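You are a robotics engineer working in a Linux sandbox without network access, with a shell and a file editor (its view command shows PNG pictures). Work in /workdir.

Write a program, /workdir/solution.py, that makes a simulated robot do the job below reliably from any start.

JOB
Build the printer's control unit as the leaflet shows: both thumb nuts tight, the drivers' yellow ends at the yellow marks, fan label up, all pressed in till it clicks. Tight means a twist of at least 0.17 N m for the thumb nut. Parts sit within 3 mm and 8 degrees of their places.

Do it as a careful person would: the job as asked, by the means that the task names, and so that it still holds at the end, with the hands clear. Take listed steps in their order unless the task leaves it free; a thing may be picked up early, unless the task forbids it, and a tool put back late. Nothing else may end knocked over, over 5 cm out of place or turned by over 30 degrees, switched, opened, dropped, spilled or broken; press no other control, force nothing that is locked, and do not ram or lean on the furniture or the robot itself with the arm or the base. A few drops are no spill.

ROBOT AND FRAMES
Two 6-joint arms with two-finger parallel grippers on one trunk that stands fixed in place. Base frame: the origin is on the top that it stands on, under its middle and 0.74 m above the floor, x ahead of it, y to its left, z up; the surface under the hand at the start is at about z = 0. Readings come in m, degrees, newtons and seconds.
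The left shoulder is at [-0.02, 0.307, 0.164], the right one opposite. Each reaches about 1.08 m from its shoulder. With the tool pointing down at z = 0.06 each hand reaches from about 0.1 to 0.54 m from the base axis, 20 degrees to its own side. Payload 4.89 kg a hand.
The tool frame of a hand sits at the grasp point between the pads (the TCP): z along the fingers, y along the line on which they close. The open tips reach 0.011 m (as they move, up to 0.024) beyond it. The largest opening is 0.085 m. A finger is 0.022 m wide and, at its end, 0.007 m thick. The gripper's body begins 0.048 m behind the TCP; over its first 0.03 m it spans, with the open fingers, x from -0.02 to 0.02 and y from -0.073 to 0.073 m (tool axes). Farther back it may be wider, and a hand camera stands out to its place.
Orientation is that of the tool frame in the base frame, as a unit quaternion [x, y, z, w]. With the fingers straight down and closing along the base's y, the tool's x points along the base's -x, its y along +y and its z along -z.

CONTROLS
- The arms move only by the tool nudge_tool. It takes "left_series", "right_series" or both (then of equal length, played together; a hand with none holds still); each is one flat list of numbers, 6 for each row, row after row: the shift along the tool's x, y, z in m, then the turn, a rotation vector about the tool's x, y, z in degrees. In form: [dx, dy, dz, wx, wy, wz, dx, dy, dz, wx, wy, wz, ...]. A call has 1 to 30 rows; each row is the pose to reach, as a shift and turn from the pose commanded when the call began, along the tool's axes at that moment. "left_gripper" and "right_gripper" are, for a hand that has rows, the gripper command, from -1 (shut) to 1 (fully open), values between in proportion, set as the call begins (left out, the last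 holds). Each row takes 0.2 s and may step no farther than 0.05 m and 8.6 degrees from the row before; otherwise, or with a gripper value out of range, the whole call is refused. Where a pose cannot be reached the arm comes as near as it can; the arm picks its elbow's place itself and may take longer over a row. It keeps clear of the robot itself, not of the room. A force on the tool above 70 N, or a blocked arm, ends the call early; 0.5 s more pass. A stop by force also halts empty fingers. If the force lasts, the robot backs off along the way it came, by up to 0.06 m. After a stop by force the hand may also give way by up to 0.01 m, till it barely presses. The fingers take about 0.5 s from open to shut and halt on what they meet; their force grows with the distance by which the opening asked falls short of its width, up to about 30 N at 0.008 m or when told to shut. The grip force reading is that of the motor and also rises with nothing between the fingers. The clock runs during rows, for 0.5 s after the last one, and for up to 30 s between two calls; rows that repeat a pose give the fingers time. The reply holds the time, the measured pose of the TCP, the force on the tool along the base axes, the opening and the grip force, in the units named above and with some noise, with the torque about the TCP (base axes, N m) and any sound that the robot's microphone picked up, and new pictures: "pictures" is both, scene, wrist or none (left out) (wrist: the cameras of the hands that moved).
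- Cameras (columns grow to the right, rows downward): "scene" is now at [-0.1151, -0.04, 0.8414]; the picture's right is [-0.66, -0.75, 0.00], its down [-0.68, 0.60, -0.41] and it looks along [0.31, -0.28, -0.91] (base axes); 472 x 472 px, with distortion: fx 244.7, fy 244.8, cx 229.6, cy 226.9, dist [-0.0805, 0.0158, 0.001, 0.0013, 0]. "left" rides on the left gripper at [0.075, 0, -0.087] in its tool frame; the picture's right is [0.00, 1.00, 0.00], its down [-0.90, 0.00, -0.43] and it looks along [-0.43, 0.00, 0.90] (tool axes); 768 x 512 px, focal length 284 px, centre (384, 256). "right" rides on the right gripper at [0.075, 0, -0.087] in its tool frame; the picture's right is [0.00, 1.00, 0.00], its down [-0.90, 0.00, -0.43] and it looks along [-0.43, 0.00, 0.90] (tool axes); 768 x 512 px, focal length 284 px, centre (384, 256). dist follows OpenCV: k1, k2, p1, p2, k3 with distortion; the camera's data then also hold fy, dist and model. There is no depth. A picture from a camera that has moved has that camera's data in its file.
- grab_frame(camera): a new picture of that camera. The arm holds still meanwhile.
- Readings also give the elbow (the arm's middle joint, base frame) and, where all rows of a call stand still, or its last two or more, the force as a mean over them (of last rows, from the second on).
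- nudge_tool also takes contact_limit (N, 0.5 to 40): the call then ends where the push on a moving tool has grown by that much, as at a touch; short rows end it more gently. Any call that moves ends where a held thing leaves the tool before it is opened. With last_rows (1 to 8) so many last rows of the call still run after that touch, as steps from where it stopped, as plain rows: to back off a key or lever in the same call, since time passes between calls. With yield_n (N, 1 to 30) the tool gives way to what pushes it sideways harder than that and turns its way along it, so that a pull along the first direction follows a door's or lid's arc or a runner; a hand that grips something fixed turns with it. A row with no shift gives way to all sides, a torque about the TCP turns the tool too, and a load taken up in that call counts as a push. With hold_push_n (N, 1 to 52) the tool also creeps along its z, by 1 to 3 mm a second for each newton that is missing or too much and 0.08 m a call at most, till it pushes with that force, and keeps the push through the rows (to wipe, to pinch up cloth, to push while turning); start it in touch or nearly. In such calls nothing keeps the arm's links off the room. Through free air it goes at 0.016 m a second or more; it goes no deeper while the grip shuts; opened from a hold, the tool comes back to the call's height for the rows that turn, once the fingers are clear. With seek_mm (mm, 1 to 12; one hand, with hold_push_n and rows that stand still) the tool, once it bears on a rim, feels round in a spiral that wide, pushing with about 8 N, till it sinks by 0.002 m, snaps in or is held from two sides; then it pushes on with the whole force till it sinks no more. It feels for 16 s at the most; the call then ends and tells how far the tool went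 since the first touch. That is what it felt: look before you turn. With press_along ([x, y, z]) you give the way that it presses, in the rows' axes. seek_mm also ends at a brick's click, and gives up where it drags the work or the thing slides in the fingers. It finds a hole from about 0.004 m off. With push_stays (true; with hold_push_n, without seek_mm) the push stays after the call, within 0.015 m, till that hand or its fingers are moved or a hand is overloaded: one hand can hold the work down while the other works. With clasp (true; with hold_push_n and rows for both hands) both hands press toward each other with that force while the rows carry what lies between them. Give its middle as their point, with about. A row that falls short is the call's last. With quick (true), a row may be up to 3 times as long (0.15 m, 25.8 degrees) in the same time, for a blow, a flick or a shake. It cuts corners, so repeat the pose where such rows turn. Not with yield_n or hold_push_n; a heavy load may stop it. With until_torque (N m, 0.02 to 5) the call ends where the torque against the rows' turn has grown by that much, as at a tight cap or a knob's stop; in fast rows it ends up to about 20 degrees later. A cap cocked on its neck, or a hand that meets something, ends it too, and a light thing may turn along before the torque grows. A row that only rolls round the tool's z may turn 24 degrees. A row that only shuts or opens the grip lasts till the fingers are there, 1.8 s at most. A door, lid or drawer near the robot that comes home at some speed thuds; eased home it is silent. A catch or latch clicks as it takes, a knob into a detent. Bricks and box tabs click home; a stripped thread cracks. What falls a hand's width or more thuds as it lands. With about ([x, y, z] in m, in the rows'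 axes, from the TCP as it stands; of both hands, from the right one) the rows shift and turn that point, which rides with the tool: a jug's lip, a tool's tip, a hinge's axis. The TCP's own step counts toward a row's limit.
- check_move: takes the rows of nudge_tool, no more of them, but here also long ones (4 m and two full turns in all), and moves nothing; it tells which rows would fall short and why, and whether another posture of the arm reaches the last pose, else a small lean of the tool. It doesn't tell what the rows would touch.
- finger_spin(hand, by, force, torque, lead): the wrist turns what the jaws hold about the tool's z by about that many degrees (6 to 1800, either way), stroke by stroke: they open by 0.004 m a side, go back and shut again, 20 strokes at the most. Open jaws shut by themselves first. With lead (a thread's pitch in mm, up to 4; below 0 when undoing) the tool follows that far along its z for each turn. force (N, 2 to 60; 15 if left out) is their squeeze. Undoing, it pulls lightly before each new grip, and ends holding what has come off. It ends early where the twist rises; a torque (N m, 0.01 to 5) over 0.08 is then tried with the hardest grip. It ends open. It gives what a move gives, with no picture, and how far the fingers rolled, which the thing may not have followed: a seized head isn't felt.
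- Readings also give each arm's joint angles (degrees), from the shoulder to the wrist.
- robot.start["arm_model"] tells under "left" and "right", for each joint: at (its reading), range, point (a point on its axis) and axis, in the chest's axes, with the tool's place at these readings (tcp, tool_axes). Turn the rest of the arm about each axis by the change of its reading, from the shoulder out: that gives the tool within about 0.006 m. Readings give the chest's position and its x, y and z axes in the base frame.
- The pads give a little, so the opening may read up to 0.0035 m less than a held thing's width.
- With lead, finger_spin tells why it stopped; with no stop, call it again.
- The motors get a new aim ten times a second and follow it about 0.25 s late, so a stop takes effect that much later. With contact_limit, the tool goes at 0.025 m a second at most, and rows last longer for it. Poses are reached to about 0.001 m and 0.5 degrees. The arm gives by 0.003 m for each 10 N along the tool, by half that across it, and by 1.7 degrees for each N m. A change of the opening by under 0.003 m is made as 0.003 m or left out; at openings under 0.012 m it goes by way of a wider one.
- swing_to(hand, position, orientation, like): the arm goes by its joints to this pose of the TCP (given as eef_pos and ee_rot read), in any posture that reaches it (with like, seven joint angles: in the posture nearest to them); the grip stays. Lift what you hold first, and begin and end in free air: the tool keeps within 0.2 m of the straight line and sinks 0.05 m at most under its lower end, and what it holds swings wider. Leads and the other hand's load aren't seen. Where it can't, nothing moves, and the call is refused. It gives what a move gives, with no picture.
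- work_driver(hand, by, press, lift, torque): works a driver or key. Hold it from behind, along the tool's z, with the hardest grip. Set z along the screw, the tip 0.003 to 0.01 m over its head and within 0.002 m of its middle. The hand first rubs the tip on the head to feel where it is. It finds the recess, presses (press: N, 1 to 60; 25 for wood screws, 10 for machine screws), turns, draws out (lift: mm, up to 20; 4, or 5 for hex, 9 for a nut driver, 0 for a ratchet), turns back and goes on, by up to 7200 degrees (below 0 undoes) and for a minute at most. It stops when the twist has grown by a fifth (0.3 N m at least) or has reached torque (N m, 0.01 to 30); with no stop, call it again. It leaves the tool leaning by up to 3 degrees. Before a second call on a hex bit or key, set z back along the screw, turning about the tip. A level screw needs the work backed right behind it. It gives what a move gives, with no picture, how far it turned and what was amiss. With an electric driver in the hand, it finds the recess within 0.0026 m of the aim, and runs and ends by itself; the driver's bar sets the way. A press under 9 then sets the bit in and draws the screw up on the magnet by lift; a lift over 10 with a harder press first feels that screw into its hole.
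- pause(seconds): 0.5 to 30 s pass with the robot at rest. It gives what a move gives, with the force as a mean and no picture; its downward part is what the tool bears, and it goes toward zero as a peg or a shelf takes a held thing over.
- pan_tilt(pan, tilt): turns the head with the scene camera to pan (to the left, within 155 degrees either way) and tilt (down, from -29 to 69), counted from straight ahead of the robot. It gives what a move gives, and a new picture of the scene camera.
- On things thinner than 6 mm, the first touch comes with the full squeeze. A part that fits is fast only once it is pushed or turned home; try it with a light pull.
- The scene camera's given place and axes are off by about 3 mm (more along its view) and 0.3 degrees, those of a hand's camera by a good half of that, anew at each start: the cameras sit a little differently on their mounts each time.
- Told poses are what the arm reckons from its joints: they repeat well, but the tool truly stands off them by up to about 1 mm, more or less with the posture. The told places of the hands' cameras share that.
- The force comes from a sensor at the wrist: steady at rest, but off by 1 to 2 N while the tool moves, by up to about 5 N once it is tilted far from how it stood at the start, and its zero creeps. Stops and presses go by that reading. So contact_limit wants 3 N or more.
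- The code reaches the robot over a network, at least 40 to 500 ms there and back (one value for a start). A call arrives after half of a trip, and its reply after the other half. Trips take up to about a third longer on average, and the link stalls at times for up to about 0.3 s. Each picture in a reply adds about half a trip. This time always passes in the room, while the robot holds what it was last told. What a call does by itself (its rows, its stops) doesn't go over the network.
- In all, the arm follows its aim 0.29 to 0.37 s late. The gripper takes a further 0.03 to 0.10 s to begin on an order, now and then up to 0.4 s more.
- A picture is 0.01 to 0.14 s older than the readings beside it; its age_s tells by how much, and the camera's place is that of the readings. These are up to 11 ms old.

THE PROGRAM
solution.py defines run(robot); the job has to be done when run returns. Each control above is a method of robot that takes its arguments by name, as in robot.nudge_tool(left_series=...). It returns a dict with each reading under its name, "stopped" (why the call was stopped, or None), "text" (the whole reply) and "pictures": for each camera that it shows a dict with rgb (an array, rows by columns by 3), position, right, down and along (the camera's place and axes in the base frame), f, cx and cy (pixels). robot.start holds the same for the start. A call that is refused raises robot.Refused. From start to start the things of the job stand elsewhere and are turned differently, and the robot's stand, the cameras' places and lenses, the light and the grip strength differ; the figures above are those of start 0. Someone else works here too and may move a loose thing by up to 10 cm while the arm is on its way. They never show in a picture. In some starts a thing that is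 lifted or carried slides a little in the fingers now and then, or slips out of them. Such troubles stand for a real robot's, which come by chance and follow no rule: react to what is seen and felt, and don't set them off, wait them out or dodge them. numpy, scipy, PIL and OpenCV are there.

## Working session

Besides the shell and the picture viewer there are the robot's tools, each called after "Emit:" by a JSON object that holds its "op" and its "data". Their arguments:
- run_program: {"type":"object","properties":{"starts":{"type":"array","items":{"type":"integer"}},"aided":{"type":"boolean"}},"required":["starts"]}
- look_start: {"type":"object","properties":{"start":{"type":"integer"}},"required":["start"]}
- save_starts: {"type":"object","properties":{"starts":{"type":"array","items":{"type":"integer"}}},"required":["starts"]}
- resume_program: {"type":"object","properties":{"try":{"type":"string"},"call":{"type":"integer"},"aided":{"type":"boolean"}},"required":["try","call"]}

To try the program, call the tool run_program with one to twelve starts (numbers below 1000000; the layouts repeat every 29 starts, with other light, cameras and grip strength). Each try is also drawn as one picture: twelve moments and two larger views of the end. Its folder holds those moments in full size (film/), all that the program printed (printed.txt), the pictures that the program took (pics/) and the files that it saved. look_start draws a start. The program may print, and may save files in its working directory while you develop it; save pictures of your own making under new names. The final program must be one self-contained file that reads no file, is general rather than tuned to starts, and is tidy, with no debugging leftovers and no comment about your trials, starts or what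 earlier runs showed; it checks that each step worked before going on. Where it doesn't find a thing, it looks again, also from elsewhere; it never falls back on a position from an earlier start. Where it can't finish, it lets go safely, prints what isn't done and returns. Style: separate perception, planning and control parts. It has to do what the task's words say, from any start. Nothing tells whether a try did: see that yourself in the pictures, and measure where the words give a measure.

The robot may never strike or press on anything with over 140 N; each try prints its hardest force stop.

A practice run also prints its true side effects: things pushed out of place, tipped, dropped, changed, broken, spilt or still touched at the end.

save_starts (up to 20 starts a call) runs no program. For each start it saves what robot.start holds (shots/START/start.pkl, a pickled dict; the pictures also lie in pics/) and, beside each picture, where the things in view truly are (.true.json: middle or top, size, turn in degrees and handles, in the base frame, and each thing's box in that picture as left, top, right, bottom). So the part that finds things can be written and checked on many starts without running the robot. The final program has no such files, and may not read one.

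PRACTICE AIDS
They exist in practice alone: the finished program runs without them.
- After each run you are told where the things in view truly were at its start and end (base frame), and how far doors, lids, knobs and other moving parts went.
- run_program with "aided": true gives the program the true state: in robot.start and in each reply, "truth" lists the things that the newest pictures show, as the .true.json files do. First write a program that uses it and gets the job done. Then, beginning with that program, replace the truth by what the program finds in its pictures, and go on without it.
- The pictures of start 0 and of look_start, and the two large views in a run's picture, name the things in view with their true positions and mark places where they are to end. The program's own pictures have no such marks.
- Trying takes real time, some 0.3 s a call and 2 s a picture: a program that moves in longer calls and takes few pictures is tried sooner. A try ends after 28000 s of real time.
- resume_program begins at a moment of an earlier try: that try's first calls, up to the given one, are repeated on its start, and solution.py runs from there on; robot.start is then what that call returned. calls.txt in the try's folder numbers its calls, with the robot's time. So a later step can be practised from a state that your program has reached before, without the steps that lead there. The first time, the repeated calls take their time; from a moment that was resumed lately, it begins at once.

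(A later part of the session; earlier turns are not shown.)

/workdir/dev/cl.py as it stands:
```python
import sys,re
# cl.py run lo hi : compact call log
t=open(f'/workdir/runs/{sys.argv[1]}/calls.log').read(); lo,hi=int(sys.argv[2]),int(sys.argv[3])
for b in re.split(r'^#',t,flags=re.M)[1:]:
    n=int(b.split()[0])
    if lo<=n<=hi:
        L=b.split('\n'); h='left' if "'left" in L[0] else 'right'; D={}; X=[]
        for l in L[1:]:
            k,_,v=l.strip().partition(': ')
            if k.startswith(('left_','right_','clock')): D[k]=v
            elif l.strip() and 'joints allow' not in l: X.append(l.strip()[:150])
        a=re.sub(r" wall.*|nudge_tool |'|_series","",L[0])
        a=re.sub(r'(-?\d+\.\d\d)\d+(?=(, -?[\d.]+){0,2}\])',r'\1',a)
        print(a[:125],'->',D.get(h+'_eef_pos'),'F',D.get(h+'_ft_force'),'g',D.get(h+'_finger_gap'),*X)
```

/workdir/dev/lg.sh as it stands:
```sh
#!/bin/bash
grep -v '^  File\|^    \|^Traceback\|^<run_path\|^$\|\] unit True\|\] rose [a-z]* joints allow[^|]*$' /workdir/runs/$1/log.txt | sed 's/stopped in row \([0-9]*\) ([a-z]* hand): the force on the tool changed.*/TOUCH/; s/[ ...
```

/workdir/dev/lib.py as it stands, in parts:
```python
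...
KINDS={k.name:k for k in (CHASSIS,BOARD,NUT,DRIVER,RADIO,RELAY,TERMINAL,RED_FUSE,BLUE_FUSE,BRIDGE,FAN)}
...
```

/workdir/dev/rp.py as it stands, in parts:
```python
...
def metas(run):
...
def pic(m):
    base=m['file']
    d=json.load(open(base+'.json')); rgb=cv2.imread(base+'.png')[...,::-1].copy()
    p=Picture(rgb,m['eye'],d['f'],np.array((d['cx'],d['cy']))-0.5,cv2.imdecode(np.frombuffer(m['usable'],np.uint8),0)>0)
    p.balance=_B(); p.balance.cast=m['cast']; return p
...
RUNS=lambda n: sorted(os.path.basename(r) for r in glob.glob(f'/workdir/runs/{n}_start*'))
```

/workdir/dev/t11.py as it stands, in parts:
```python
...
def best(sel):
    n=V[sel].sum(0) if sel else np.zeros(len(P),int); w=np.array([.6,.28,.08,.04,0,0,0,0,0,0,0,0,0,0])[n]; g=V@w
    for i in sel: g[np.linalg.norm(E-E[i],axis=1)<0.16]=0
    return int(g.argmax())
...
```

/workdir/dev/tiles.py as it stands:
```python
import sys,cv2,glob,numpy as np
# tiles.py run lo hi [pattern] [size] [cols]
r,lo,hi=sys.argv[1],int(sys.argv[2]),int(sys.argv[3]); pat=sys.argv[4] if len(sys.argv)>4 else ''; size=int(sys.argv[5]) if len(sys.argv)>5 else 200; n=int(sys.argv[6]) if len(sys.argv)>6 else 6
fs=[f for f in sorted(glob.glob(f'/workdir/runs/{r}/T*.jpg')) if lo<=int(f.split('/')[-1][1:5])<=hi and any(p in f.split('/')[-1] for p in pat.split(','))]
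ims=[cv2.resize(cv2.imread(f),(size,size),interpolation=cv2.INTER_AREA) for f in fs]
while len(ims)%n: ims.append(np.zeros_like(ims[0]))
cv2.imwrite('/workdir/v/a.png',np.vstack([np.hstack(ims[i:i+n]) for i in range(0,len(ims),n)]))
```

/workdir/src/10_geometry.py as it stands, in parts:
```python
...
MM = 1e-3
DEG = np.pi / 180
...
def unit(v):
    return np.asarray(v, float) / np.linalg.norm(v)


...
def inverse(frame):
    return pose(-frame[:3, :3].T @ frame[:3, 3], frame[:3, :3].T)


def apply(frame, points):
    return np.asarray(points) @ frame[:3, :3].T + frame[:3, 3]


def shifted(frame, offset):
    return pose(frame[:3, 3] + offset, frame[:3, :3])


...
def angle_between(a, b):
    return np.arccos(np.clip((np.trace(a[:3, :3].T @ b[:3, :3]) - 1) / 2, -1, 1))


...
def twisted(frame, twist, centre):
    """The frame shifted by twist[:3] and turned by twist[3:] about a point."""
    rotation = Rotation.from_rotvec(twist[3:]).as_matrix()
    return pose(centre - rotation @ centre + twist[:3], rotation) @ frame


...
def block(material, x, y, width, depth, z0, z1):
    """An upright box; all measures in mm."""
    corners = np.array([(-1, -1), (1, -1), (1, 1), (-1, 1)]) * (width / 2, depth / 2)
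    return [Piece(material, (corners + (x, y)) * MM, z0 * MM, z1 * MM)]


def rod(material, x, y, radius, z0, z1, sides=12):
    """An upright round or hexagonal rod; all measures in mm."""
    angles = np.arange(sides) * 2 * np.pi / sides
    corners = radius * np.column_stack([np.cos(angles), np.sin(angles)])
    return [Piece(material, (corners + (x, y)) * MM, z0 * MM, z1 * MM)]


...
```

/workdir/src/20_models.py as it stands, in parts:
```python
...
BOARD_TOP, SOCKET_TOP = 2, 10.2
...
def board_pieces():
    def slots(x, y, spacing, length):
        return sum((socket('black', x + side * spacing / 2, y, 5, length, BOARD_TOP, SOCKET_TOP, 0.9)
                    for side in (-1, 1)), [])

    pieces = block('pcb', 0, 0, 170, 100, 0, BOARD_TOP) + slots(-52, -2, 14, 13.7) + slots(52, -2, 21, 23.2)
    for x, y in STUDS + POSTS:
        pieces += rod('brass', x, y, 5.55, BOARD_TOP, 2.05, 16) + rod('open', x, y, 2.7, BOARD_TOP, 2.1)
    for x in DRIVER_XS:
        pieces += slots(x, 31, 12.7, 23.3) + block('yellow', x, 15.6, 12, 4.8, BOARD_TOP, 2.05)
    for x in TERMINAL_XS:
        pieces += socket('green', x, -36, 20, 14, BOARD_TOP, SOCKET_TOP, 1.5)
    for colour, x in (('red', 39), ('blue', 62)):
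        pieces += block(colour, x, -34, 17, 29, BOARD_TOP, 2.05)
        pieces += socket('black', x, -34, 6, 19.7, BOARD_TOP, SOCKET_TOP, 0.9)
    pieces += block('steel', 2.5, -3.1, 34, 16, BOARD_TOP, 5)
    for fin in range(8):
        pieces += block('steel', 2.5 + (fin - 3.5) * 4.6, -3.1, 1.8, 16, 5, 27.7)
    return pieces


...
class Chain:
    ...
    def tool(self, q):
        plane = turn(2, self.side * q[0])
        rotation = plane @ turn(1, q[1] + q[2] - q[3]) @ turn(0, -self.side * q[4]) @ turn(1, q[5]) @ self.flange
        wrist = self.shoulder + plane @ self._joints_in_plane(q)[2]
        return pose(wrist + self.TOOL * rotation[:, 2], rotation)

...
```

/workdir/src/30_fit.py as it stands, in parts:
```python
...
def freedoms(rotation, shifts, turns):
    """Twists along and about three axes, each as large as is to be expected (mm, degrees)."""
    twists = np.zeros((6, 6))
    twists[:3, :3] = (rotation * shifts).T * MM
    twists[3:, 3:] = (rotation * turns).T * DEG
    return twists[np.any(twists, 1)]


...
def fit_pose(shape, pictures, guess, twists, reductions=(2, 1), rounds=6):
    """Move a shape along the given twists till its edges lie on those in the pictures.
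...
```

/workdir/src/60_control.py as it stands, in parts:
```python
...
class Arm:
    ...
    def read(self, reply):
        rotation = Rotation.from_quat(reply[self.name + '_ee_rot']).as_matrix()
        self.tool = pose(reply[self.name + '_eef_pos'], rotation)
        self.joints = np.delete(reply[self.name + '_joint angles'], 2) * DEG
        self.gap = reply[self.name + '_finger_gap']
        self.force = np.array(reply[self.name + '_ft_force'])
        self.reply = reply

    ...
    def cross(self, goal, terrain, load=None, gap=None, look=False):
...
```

View /workdir/v/a.png

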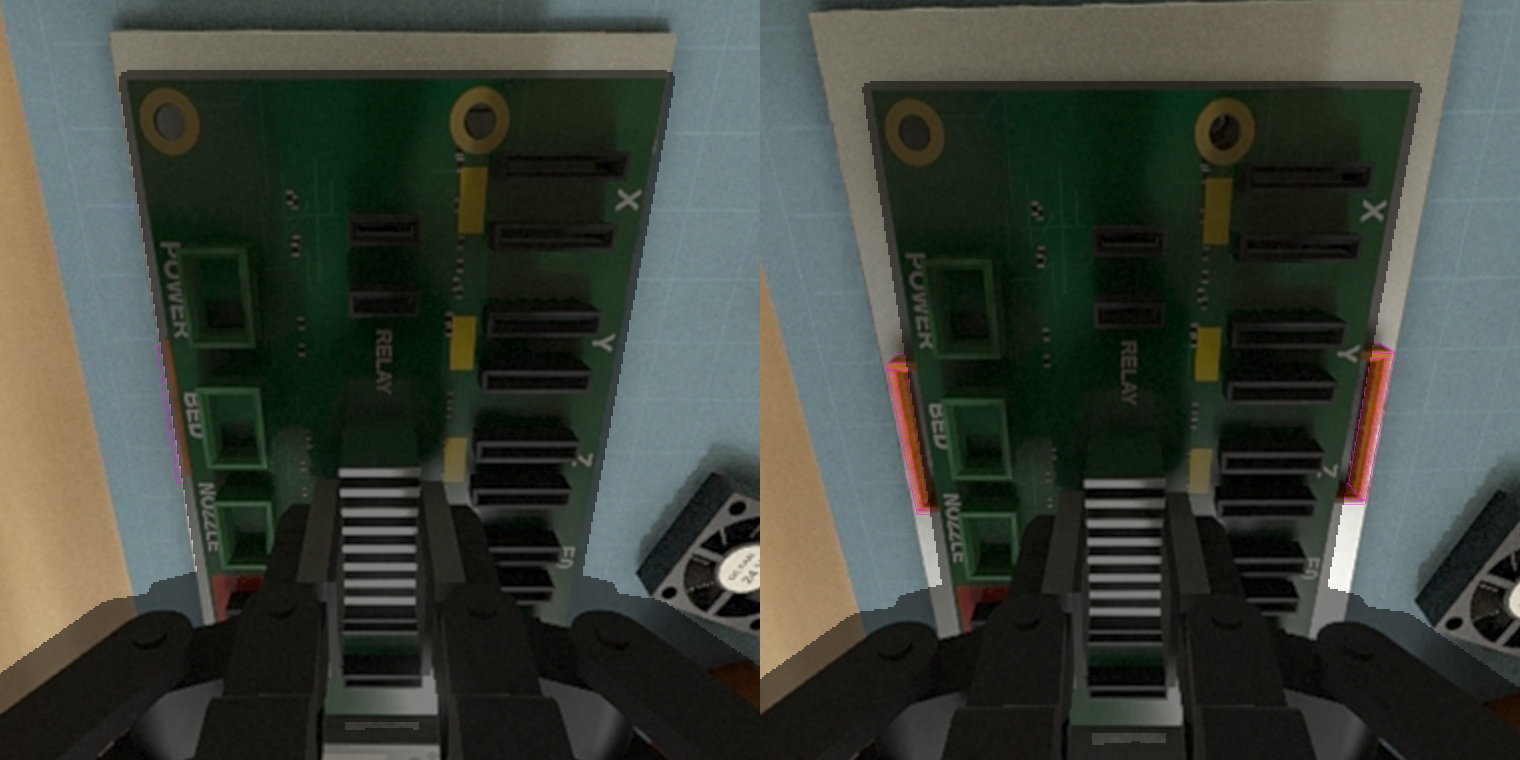

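```bash
cd /workdir; python - <<'E'
s=open('src/20_models.py').read()
s=s.replace("slots(-52, -2, 14, 13.7)","slots(-52, -2, 14, 14.2)").replace("rod('brass', x, y, 5.55,","rod('brass', x, y, 5.7,").replace("block('yellow', x, 15.6, 12, 4.8,","block('yellow', x, 15.6, 12.3, 5.2,").replace("BOARD_TOP, SOCKET_TOP, 1.5)","BOARD_TOP, SOCKET_TOP, 1.2)")
open('src/20_models.py','w').write(s)
E
cat > dev/t82.py <<'E'
exec(open('/workdir/dev/rp.py').read())
cv2.setNumThreads(1)
S=[m for r in RUNS('015') for m in metas(r) if m['tag']=='hand' and m['kind']=='driver']
out=[]
for m in S:
    k=KINDS[m['kind']]; p=pic(m); tool=m['tool']; e=m['expected']; c=apply(e,k.shape.centre); up=m['up']
    def fitted(g,turns):
        f,l=fit_pose(k.marks,[p],tool@g,freedoms(tool[:3,:3],(1.5,.5,1.5),(0,turns,0)),(2,1)); return l,inverse(tool)@f
    l0,f0=fitted(e,0); best=max((fitted(twisted(f0,np.append(-up*d*MM,(0,t*DEG,0)),c),5) for d,t in ((0,0),(4,0),(8,0),(0,14),(0,-14))),key=lambda x:x[0])
    # simulated: told pose tilted by 10 / raised by 4
    l1,f1=fitted(twisted(e,np.array([0,0,0,0,10*DEG,0]),c),0); l2,f2=fitted(twisted(e,np.array([0,0,0,0,-10*DEG,0]),c),0); l3,f3=fitted(shifted(e,up*4*MM),0)
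    out.append(f"{m['run'][-2:]}/{m['n']} {l0:.2f} +{best[0]-l0:.2f}@{angle_between(best[1],e)/DEG:.0f} t{l1-l0:.2f},{l2-l0:.2f}"+(f' MISS{l3-l0:.2f}' if np.linalg.norm(np.cross(f3[:3,3]-f0[:3,3],unit(c-(inverse(tool)@p.eye)[:3,3])))>1e-3 else ''))
print(' | '.join(out))
E
time python dev/t82.py
```

```text
16/74 0.92 +0.02@1 t-0.20,-0.53 MISS-0.17 | 16/85 0.83 +0.01@2 t-0.05,-0.19 | 16/86 0.82 +-0.00@2 t-0.02,-0.10 | 16/87 0.78 +0.02@0 t-0.07,-0.07 | 16/113 0.76 +0.03@3 t0.01,-0.13 | 16/114 0.83 +0.01@4 t-0.00,-0.15 | 16/138 0.91 +0.02@0 t-0.24,-0.31 | 16/152 0.58 +0.09@2 t0.19,0.02 MISS0.16 | 16/154 0.60 +0.06@19 t-0.03,0.00 | 16/201 0.79 +0.01@1 t-0.06,-0.26 | 16/202 0.82 +0.01@5 t-0.01,-0.17 | 16/218 0.94 +0.00@0 t-0.29,-0.36 | 16/271 0.79 +0.00@1 t-0.04,-0.17 | 16/272 0.83 +-0.00@1 t-0.01,-0.07 | 16/286 0.83 +0.00@2 t-0.17,-0.16 | 16/298 0.90 +0.01@0 t-0.35,-0.18 MISS-0.38 | 16/309 0.85 +-0.00@2 t-0.10,-0.23 | 16/310 0.21 +0.57@1 t0.39,0.45 | 16/353 0.78 +0.03@13 t0.03,-0.28 | 16/364 0.84 +0.05@2 t-0.14,-0.29 MISS-0.17 | 16/375 0.81 +-0.01@9 t-0.06,-0.28 | 16/377 0.91 +0.00@1 t-0.41,-0.45 | 16/403 0.89 +-0.06@3 t-0.29,-0.12 | 16/405 0.92 +-0.00@1 t-0.29,-0.10 | 16/431 0.84 +0.03@2 t-0.23,-0.20 | 16/433 0.90 +0.01@1 t-0.44,-0.19 | 18/86 0.75 +-0.00@2 t-0.00,-0.08 | 18/97 0.87 +0.01@0 t-0.10,-0.22 | 18/98 0.94 +0.00@0 t-0.04,-0.32 | 19/73 0.58 +0.07@2 t0.05,0.00 | 19/106 0.92 +-0.00@0 t-0.21,-0.33 MISS-0.28 | 19/142 0.77 +0.02@4 t-0.06,-0.03 MISS-0.16 | 22/70 0.80 +0.06@5 t-0.14,-0.01 MISS-0.20 | 22/81 0.90 +0.00@1 t-0.19,-0.29 | 22/92 0.82 +-0.02@3 t-0.03,-0.07 | 22/93 0.85 +-0.01@3 t-0.01,-0.10 | 22/113 0.89 +0.01@0 t-0.30,-0.46 MISS-0.39 | 22/124 0.67 +-0.01@15 t-0.00,-0.05 MISS0.05 | 22/125 0.54 +0.07@2 t0.00,-0.02 MISS0.12 | 22/144 0.78 +0.03@3 t-0.15,-0.08 | 22/155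 0.76 +0.02@3 t0.01,-0.05 | 22/156 0.80 +0.00@3 t-0.00,-0.04 | 22/170 0.92 +0.00@1 t-0.24,-0.34 | 22/183 0.78 +-0.07@15 t-0.02,0.00 | 22/184 0.76 +0.02@0 t-0.37,-0.22 MISS-0.53 | 22/212 0.83 +-0.01@2 t-0.08,-0.03 | 22/223 0.89 +-0.01@1 t-0.06,-0.35 | 22/224 0.80 +-0.04@3 t-0.07,-0.25 | 22/269 0.43 +0.09@0 t0.22,-0.02 MISS0.20 | 22/271 0.76 +-0.00@1 t-0.25,-0.17 | 22/297 0.84 +-0.01@1 t-0.04,-0.11 | 22/299 0.89 +0.00@1 t-0.05,-0.03
real	0m20.425s
user	0m20.405s
sys	0m0.141s
```

```bash
cd /workdir; dev/lg.sh 015_start121 170 | grep -v '\] survey\|=====\|result\|\] see .* OK\|\] examine .* OK\|^KeyE\|^ *~\|refit chassis True' | tail -n +9| head -30; echo; dev/lg.sh 015_start122 150 | grep  'feed\|feel\|press\|bear\|TROU\|walled\|spin' | head -40;  dev/lg.sh 015_start119 150 | grep  'feed\|feel\|press\|bear\|TROU\|walled\|spin' | head -40
```

```text
[27 110s] plan thumb nut left final lean 0 0 w 23.6 area 159 [0.2284 0.033] 1.2s
[32 122s] picked 0.0232
[33 124s] TROUBLE the left arm did not get there (stopped in row 4 (left hand): the held thing left the tool; the commanded pose is now the measured one) ['insert', 'carr
[48 175s] examine thumb L0.55 A0.66 B1.00 NO [0.3952 0.0123 0.0091] [0. 0. -1.] [-0.4 0.3 0.] [0. 0. 5.3] [('thumb nut', [0.8, -0.3, -0.1], 180)]
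[49 180s] examine thumb L0.53 A0.71 B1.00 NO [0.3963 0.0122 0.0091] [0. 0. -1.] [0.7 0.3 0.] [0. 0. -3.] [('thumb nut', [-0.3, -0.2, -0.1], 180)]
[50 183s] plan thumb nut left final lean 0 0 w 23.6 area 159 [0.2296 0.0343] 0.6s
[57 204s] picked 0.0223
[58 207s] inhand thumb nut 0.66 [-0.1 -0.6 0.1] [0. 0. 0.]
[59 214s] inhand thumb nut 0.62 [0.2 -0.8 0.1] [0. 0. 0.]
[60 223s] TROUBLE the left hand met something ['carry_out', 'move_on', 'seat_part', 'insert', 'reach', 'creep']
[61 226s] inhand thumb nut 0.83 [0.5 -0.8 0.1] [0. 0. 0.]
[63 232s] let_go thumb nut foot z 0.2 F [-0.3 0.6 1.2]
[80 286s] examine thumb L0.46 A0.69 B1.00 NO [0.396 0.0129 0.009] [0. 0. -1.] [0.5 -0.1 0.] [0. -0. 9.5] [('thumb nut', [0.0, -0.9, -0.0], 180)]
[82 292s] examine thumb L0.52 A0.72 B1.00 NO [0.3963 0.0125 0.0091] [0. 0. -1.] [0.4 0.3 0.] [0. 0. -5.9] [('thumb nut', [-0.3, -0.5, -0.1], 180)]
[83 295s] plan thumb nut right final lean 0 0 w 23.6 area 159 [0.2296 0.0342] 0.8s
[89 310s] picked 0.024
[91 317s] TROUBLE the right arm did not get there (stopped in row 11 (right hand): the held thing left the tool; the commanded pose is now the measured one) ['insert', 'c
[108 374s] plan thumb nut left table lean 41 49 w 23.6 area 92 [0.422 0.0229] 1.6s
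[111 388s] see thumb L0.54 A0.08 B1.00 NO [0.395 0.0109 0.0091] [0. 0. -1.] [-1.4 1.5 0.] [0. 0. -10.9] [('thumb nut', [1.0, 1.1, -0.1], 180)]
[112 390s] examine thumb L0.46 A0.64 B1.00 NO [0.395 0.0111 0.009] [0. 0. -1.] [-1.4 1.3 0.] [0. 0. -2.6] [('thumb nut', [1.0, 0.9, -0.0], 180)]
[114 396s] examine thumb L0.43 A0.44 B1.00 NO [0.395 0.0126 0.0091] [0. 0. 1.] [-0.8 -0.2 18.1] [-180. 3.8 0.] [('thumb nut', [1.0, -0.6, -0.1], 180)]
[114 396s] TROUBLE the thumb nut is not where it was ['carry_out', 'move_on', 'pick']

[22 94s] feed board True short 0.0 calls 1 [0.6 -0.1 0.6] [-0.1 -0.3 0.1] tool [-0.6 -0.1 -0.]
[24 97s] press [8] calls 1 click False moved [0.1 -0.1 -0.1] gap 0.016
[36 132s] feed thumb nut True short 0.0 calls 1 [-0.8 0.1 5.5] [-0.2 -0.1 0.] tool [0. -0.8 -0.]
[39 288s] spin True calls 3 moved [-0.2 0.3 -4.8] the twist at the wrist rose to the torque asked for
[43 298s] bear thumb nut left 0.3 gap 0.0
[55 346s] feed thumb nut True short 0.0 calls 1 [-1. -0.1 4.8] [-0.2 -0. -0.2] tool [0.8 -0.6 -0.]
[58 504s] spin True calls 3 moved [-1.9 2.3 -6.7] the twist at the wrist rose to the torque asked for
[62 515s] bear thumb nut right -0.0 gap 0.0
[95 598s] feed driver True short 0.0 calls 1 [-0.4 0.6 0.9] [0.1 -0.1 0.] tool [-0.6 0.4 -0.]
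[98 603s] press [14, 24, 34, 44] calls 2 click True moved [-0.1 -0.4 -1.3] gap 0.012
[103 614s] bear driver right -0.4 gap 0.0
[105 618s] press [36] calls 1 click False moved [0.1 0. 0.] gap 0.0
[129 678s] walled True 5.0
[129 678s] feed driver True short 0.0 calls 3 [-0.1 0.2 5.4] [0.1 0.1 -0.1] tool [-0.6 -0.1 -0.]
[134 686s] press [14, 24, 34, 44] calls 4 click True moved [0.4 0.9 -6.7] gap 0.012
[158 756s] feed driver True short 0.0 calls 1 [0.1 0.2 1.2] [-0.3 0.1 0.] tool [-0.2 -0.1 -0.]
[161 760s] press [14, 24, 34, 44] calls 2 click True moved [0.2 0.2 -1.3] gap 0.012
[183 818s] TROUBLE the driver has slid too far in the fingers ['carry_out', 'move_on', 'seat_part', 'insert']
[228 950s] walled True 1.4
[228 950s] feed driver True short 0.0 calls 3 [-0. -0.7 1.1] [-0.3 -0.3 0.1] tool [0.7 0. -0.]
[233 958s] press [14, 24, 34, 44] calls 4 click False moved [-0.6 -0.2 -1.] gap 0.012
[235 961s] walled True 0.1
[240 971s] bear driver right 5.3 gap 0.0
[244 978s] press [24, 36, 48] calls 3 click False moved [0.4 -0.3 0.1] gap 0.0
[245 979s] TROUBLE the driver does not go home ['carry_out', 'secure']
[270 1063s] TROUBLE the right hand met something ['carry_out', 'move_on', 'seat_part', 'insert', 'reach', 'creep']
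[298 1156s] TROUBLE the right hand met something ['carry_out', 'move_on', 'seat_part', 'insert', 'reach', 'creep']
[24 106s] feed board True short 0.0 calls 1 [0.4 0.1 0.] [-0. -0.1 -0.1] tool [-0.4 0.1 -0.]
[26 109s] press [8] calls 1 click False moved [0. -0.2 0.] gap 0.0161
[38 147s] feed thumb nut True short 0.0 calls 1 [-0.3 -0. 5.3] [0.2 -0.2 -0.2] tool [0.2 -0.2 -0.]
[41 304s] spin True calls 3 moved [-0.6 -0.3 -6.1] the twist at the wrist rose to the torque asked for
[45 314s] bear thumb nut left 0.2 gap 0.0
[56 355s] feed thumb nut True short 0.0 calls 1 [-0.4 -0. 4.7] [-0.2 0.1 0.1] tool [0.3 -0.2 -0.]
[59 513s] spin True calls 3 moved [-1.2 0.1 -4.8] the twist at the wrist rose to the torque asked for
[63 522s] bear thumb nut left -0.2 gap 0.0
[82 580s] TROUBLE the driver is not where it was ['carry_out', 'move_on', 'pick']
[115 697s] TROUBLE the driver is not where it was ['carry_out', 'move_on', 'pick']
[165 862s] TROUBLE the driver is not where it was ['carry_out', 'move_on', 'pick']
[187 948s] TROUBLE the driver is not where it was ['carry_out', 'move_on', 'pick']
```

```bash
cd /workdir; python dev/cl.py 015_start122 224 244;  python dev/cl.py 015_start121 32 33; python dev/cl.py 015_start121 58 60; python dev/cl.py 015_start121 90 91; python dev/tiles.py 015_start121 48 114 see,hand 190 8; cp v/a.png v/b.png; python dev/tiles.py 015_start122 223 300 unit,hand 380 4; python - <<'E'
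import cv2,numpy as np
a,b=cv2.imread('/workdir/v/a.png'),cv2.imread('/workdir/v/b.png'); cv2.imwrite('/workdir/v/a.png',np.vstack([b,a[:760]]))
E
```

```text
224 {right: 6 rows [-0.0078, -0.0003, 0.0225, 0.07, 0.06, 0.07], contact_limit: 8, pictures: wrist} -> [0.3568, -0.4169, 0.0699] F [-0.1, 1.1, 1.0] g 0.012
225 {right: 6 rows [0.0048, 0.0002, 0.0033, 0.09, -22.55, 0.01], contact_limit: 8} -> [0.3516, -0.417, 0.0685] F [-0.1, 0.1, 0.6] g 0.012
226 {right: 11 rows [0.0006, 0.0, 0.0129, 0.0, 0.0, 0.0], contact_limit: 4} -> [0.3512, -0.417, 0.0594] F [0.2, 0.0, 1.2] g 0.012 stopped in row 10 (right hand): the force on the tool changed by as much as was asked; the commanded pose now lies on the row's line, as far along as 
227 {right: 2 rows [0.0, 0.002, 0.0, 0.0, 0.0, 0.0]} -> [0.3512, -0.4162, 0.0595] F [-0.5, -3.6, 0.6] g 0.012
228 {right: 1 rows [-0.0, -0.002, 0.0, 0.0, 0.0, 0.0]} -> [0.3506, -0.4168, 0.0591] F [-0.4, 0.4, 0.5] g 0.012
229 {right: 4 rows [0.0004, 0.0001, 0.0053, 0.0, 0.0, 0.0]} -> [0.3503, -0.4168, 0.0587] F [-5.6, 2.3, 15.5] g 0.012
230 {right: 3 rows [0.0004, 0.0, 0.0034, 0.00, -0.22, -0.11]} -> [0.3501, -0.4168, 0.0586] F [-8.7, 3.1, 24.3] g 0.012
231 {right: 3 rows [0.0002, 0.0, 0.0031, 0.00, -0.34, -0.11]} -> [0.3501, -0.4169, 0.0585] F [-13.7, 5.8, 33.8] g 0.012
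232 {right: 3 rows [0.0, -0.0001, 0.0031, -0.00, -0.34, -0.23]} -> [0.35, -0.4169, 0.0581] F [-18.3, 4.5, 42.2] g 0.012
233 {right: 4 rows [-0.0003, -0.0, -0.0138, 0.00, -0.11, 0.00]} -> [0.35, -0.417, 0.0581] F [-0.3, 0.0, -0.1] g 0.012
234 {right: 2 rows [-0.0, 0.002, 0.0, 0.0, 0.0, 0.0]} -> [0.3498, -0.4165, 0.0585] F [-0.4, -4.0, 0.0] g 0.012
235 {right: 1 rows [0.0, -0.002, 0.0, 0.0, 0.0, 0.0]} -> [0.3497, -0.4167, 0.0585] F [-0.4, -0.8, -0.2] g 0.012
236 {right: 1 rows [0.0, 0.0, 0.0, 0.0, 0.0, 0.0], right_gripper: -0.6} -> [0.3505, -0.4173, 0.0583] F [-0.7, 0.4, 0.0] g 0.0168
237 {right: 4 rows [0.0, -0.0, -0.03, 0.0, 0.0, 0.0]} -> [0.3478, -0.4168, 0.0878] F [-0.2, 0.3, -0.1] g 0.0168
238 {right: 10 rows [-0.0036, -0.0005, -0.0023, 2.74, 2.82, 90.55], quick: True, right_gripper: -1.0} -> [0.3517, -0.4172, 0.0906] F [0.0, 0.4, -0.4] g 0.0
239 {right: 5 rows [-0.0001, -0.0001, 0.0171, 0.0, 0.0, -0.00], contact_limit: 8} -> [0.3517, -0.4174, 0.0732] F [0.1, 0.3, 0.4] g 0.0
240 {right: 10 rows [0.0, 0.0, 0.0118, 0.0, 0.0, 0.0], contact_limit: 4} -> [0.352, -0.4176, 0.0708] F [-0.7, 0.3, 0.7] g 0.0 stopped in row 6 (right hand): the force on the tool changed by as much as was asked; the commanded pose now lies on the row's line, as far along as t
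241 {right: 6 rows [0.0, 0.0, 0.0082, 0.0, 0.0, 0.0]} -> [0.3521, -0.4177, 0.0703] F [-6.4, 5.3, 23.5] g 0.0
242 {right: 4 rows [-0.0001, 0.0001, 0.0041, -0.24, 0.07, -0.0]} -> [0.3522, -0.4178, 0.07] F [-9.2, 6.4, 35.5] g 0.0
243 {right: 3 rows [-0.0001, 0.0001, 0.0039, -0.24, 0.07, 0.0]} -> [0.3523, -0.4179, 0.0697] F [-12.9, 7.3, 47.5] g 0.0
244 {right: 4 rows [-0.0001, 0.0002, -0.0151, -0.24, 0.07, -0.0]} -> [0.3524, -0.4179, 0.0709] F [-1.6, 1.5, 4.6] g 0.0
32 {left: 3 rows [-0.0001, -0.0001, -0.02, 0.0, 0.0, 0.0]} -> [0.4303, 0.0335, 0.0549] F [0.2, 0.0, -0.5] g 0.0232
33 {left: 13 rows [0.0462, -0.1966, -0.0348, 0.38, 0.12, 103.22], quick: True, pictures: wrist} -> [0.4058, 0.0335, 0.0898] F [0.1, 0.1, -0.2] g 0.0 stopped in row 4 (left hand): the held thing left the tool; the commanded pose is now the measured one
58 {left: 11 rows [0.0594, -0.1772, -0.036, 0.25, -0.15, 76.47], quick: True, pictures: wrist} -> [0.23, 0.0346, 0.0905] F [0.1, 0.3, 0.0] g 0.0223
59 {left: 7 rows [-0.0019, 0.0006, 0.0239, -0.00, 0.03, 0.00], contact_limit: 8, pictures: wrist} -> [0.2284, 0.0339, 0.0667] F [0.2, 0.3, 0.3] g 0.0223
60 {left: 3 rows [-0.0004, 0.0001, 0.0066, -0.00, 0.03, -0.05], contact_limit: 8} -> [0.2271, 0.0341, 0.0629] F [0.1, 0.3, 1.2] g 0.0223 stopped in row 3 (left hand): the force on the tool changed by as much as was asked; the commanded pose now lies on the row's line, as far along as th
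90 {right: 14 rows [0.0737, -0.088, -0.0351, -0.03, -0.03, -144.71], quick: True} -> [0.309, -0.0074, 0.0898] F [0.5, -0.2, 0.0] g 0.024
91 {right: 12 rows [-0.0072, 0.0894, -0.0001, -0.12, -0.00, -113.56], quick: True, pictures: wrist} -> [0.2305, 0.0344, 0.0899] F [0.4, 0.0, 0.5] g 0.0 stopped in row 11 (right hand): the held thing left the tool; the commanded pose is now the measured one
```

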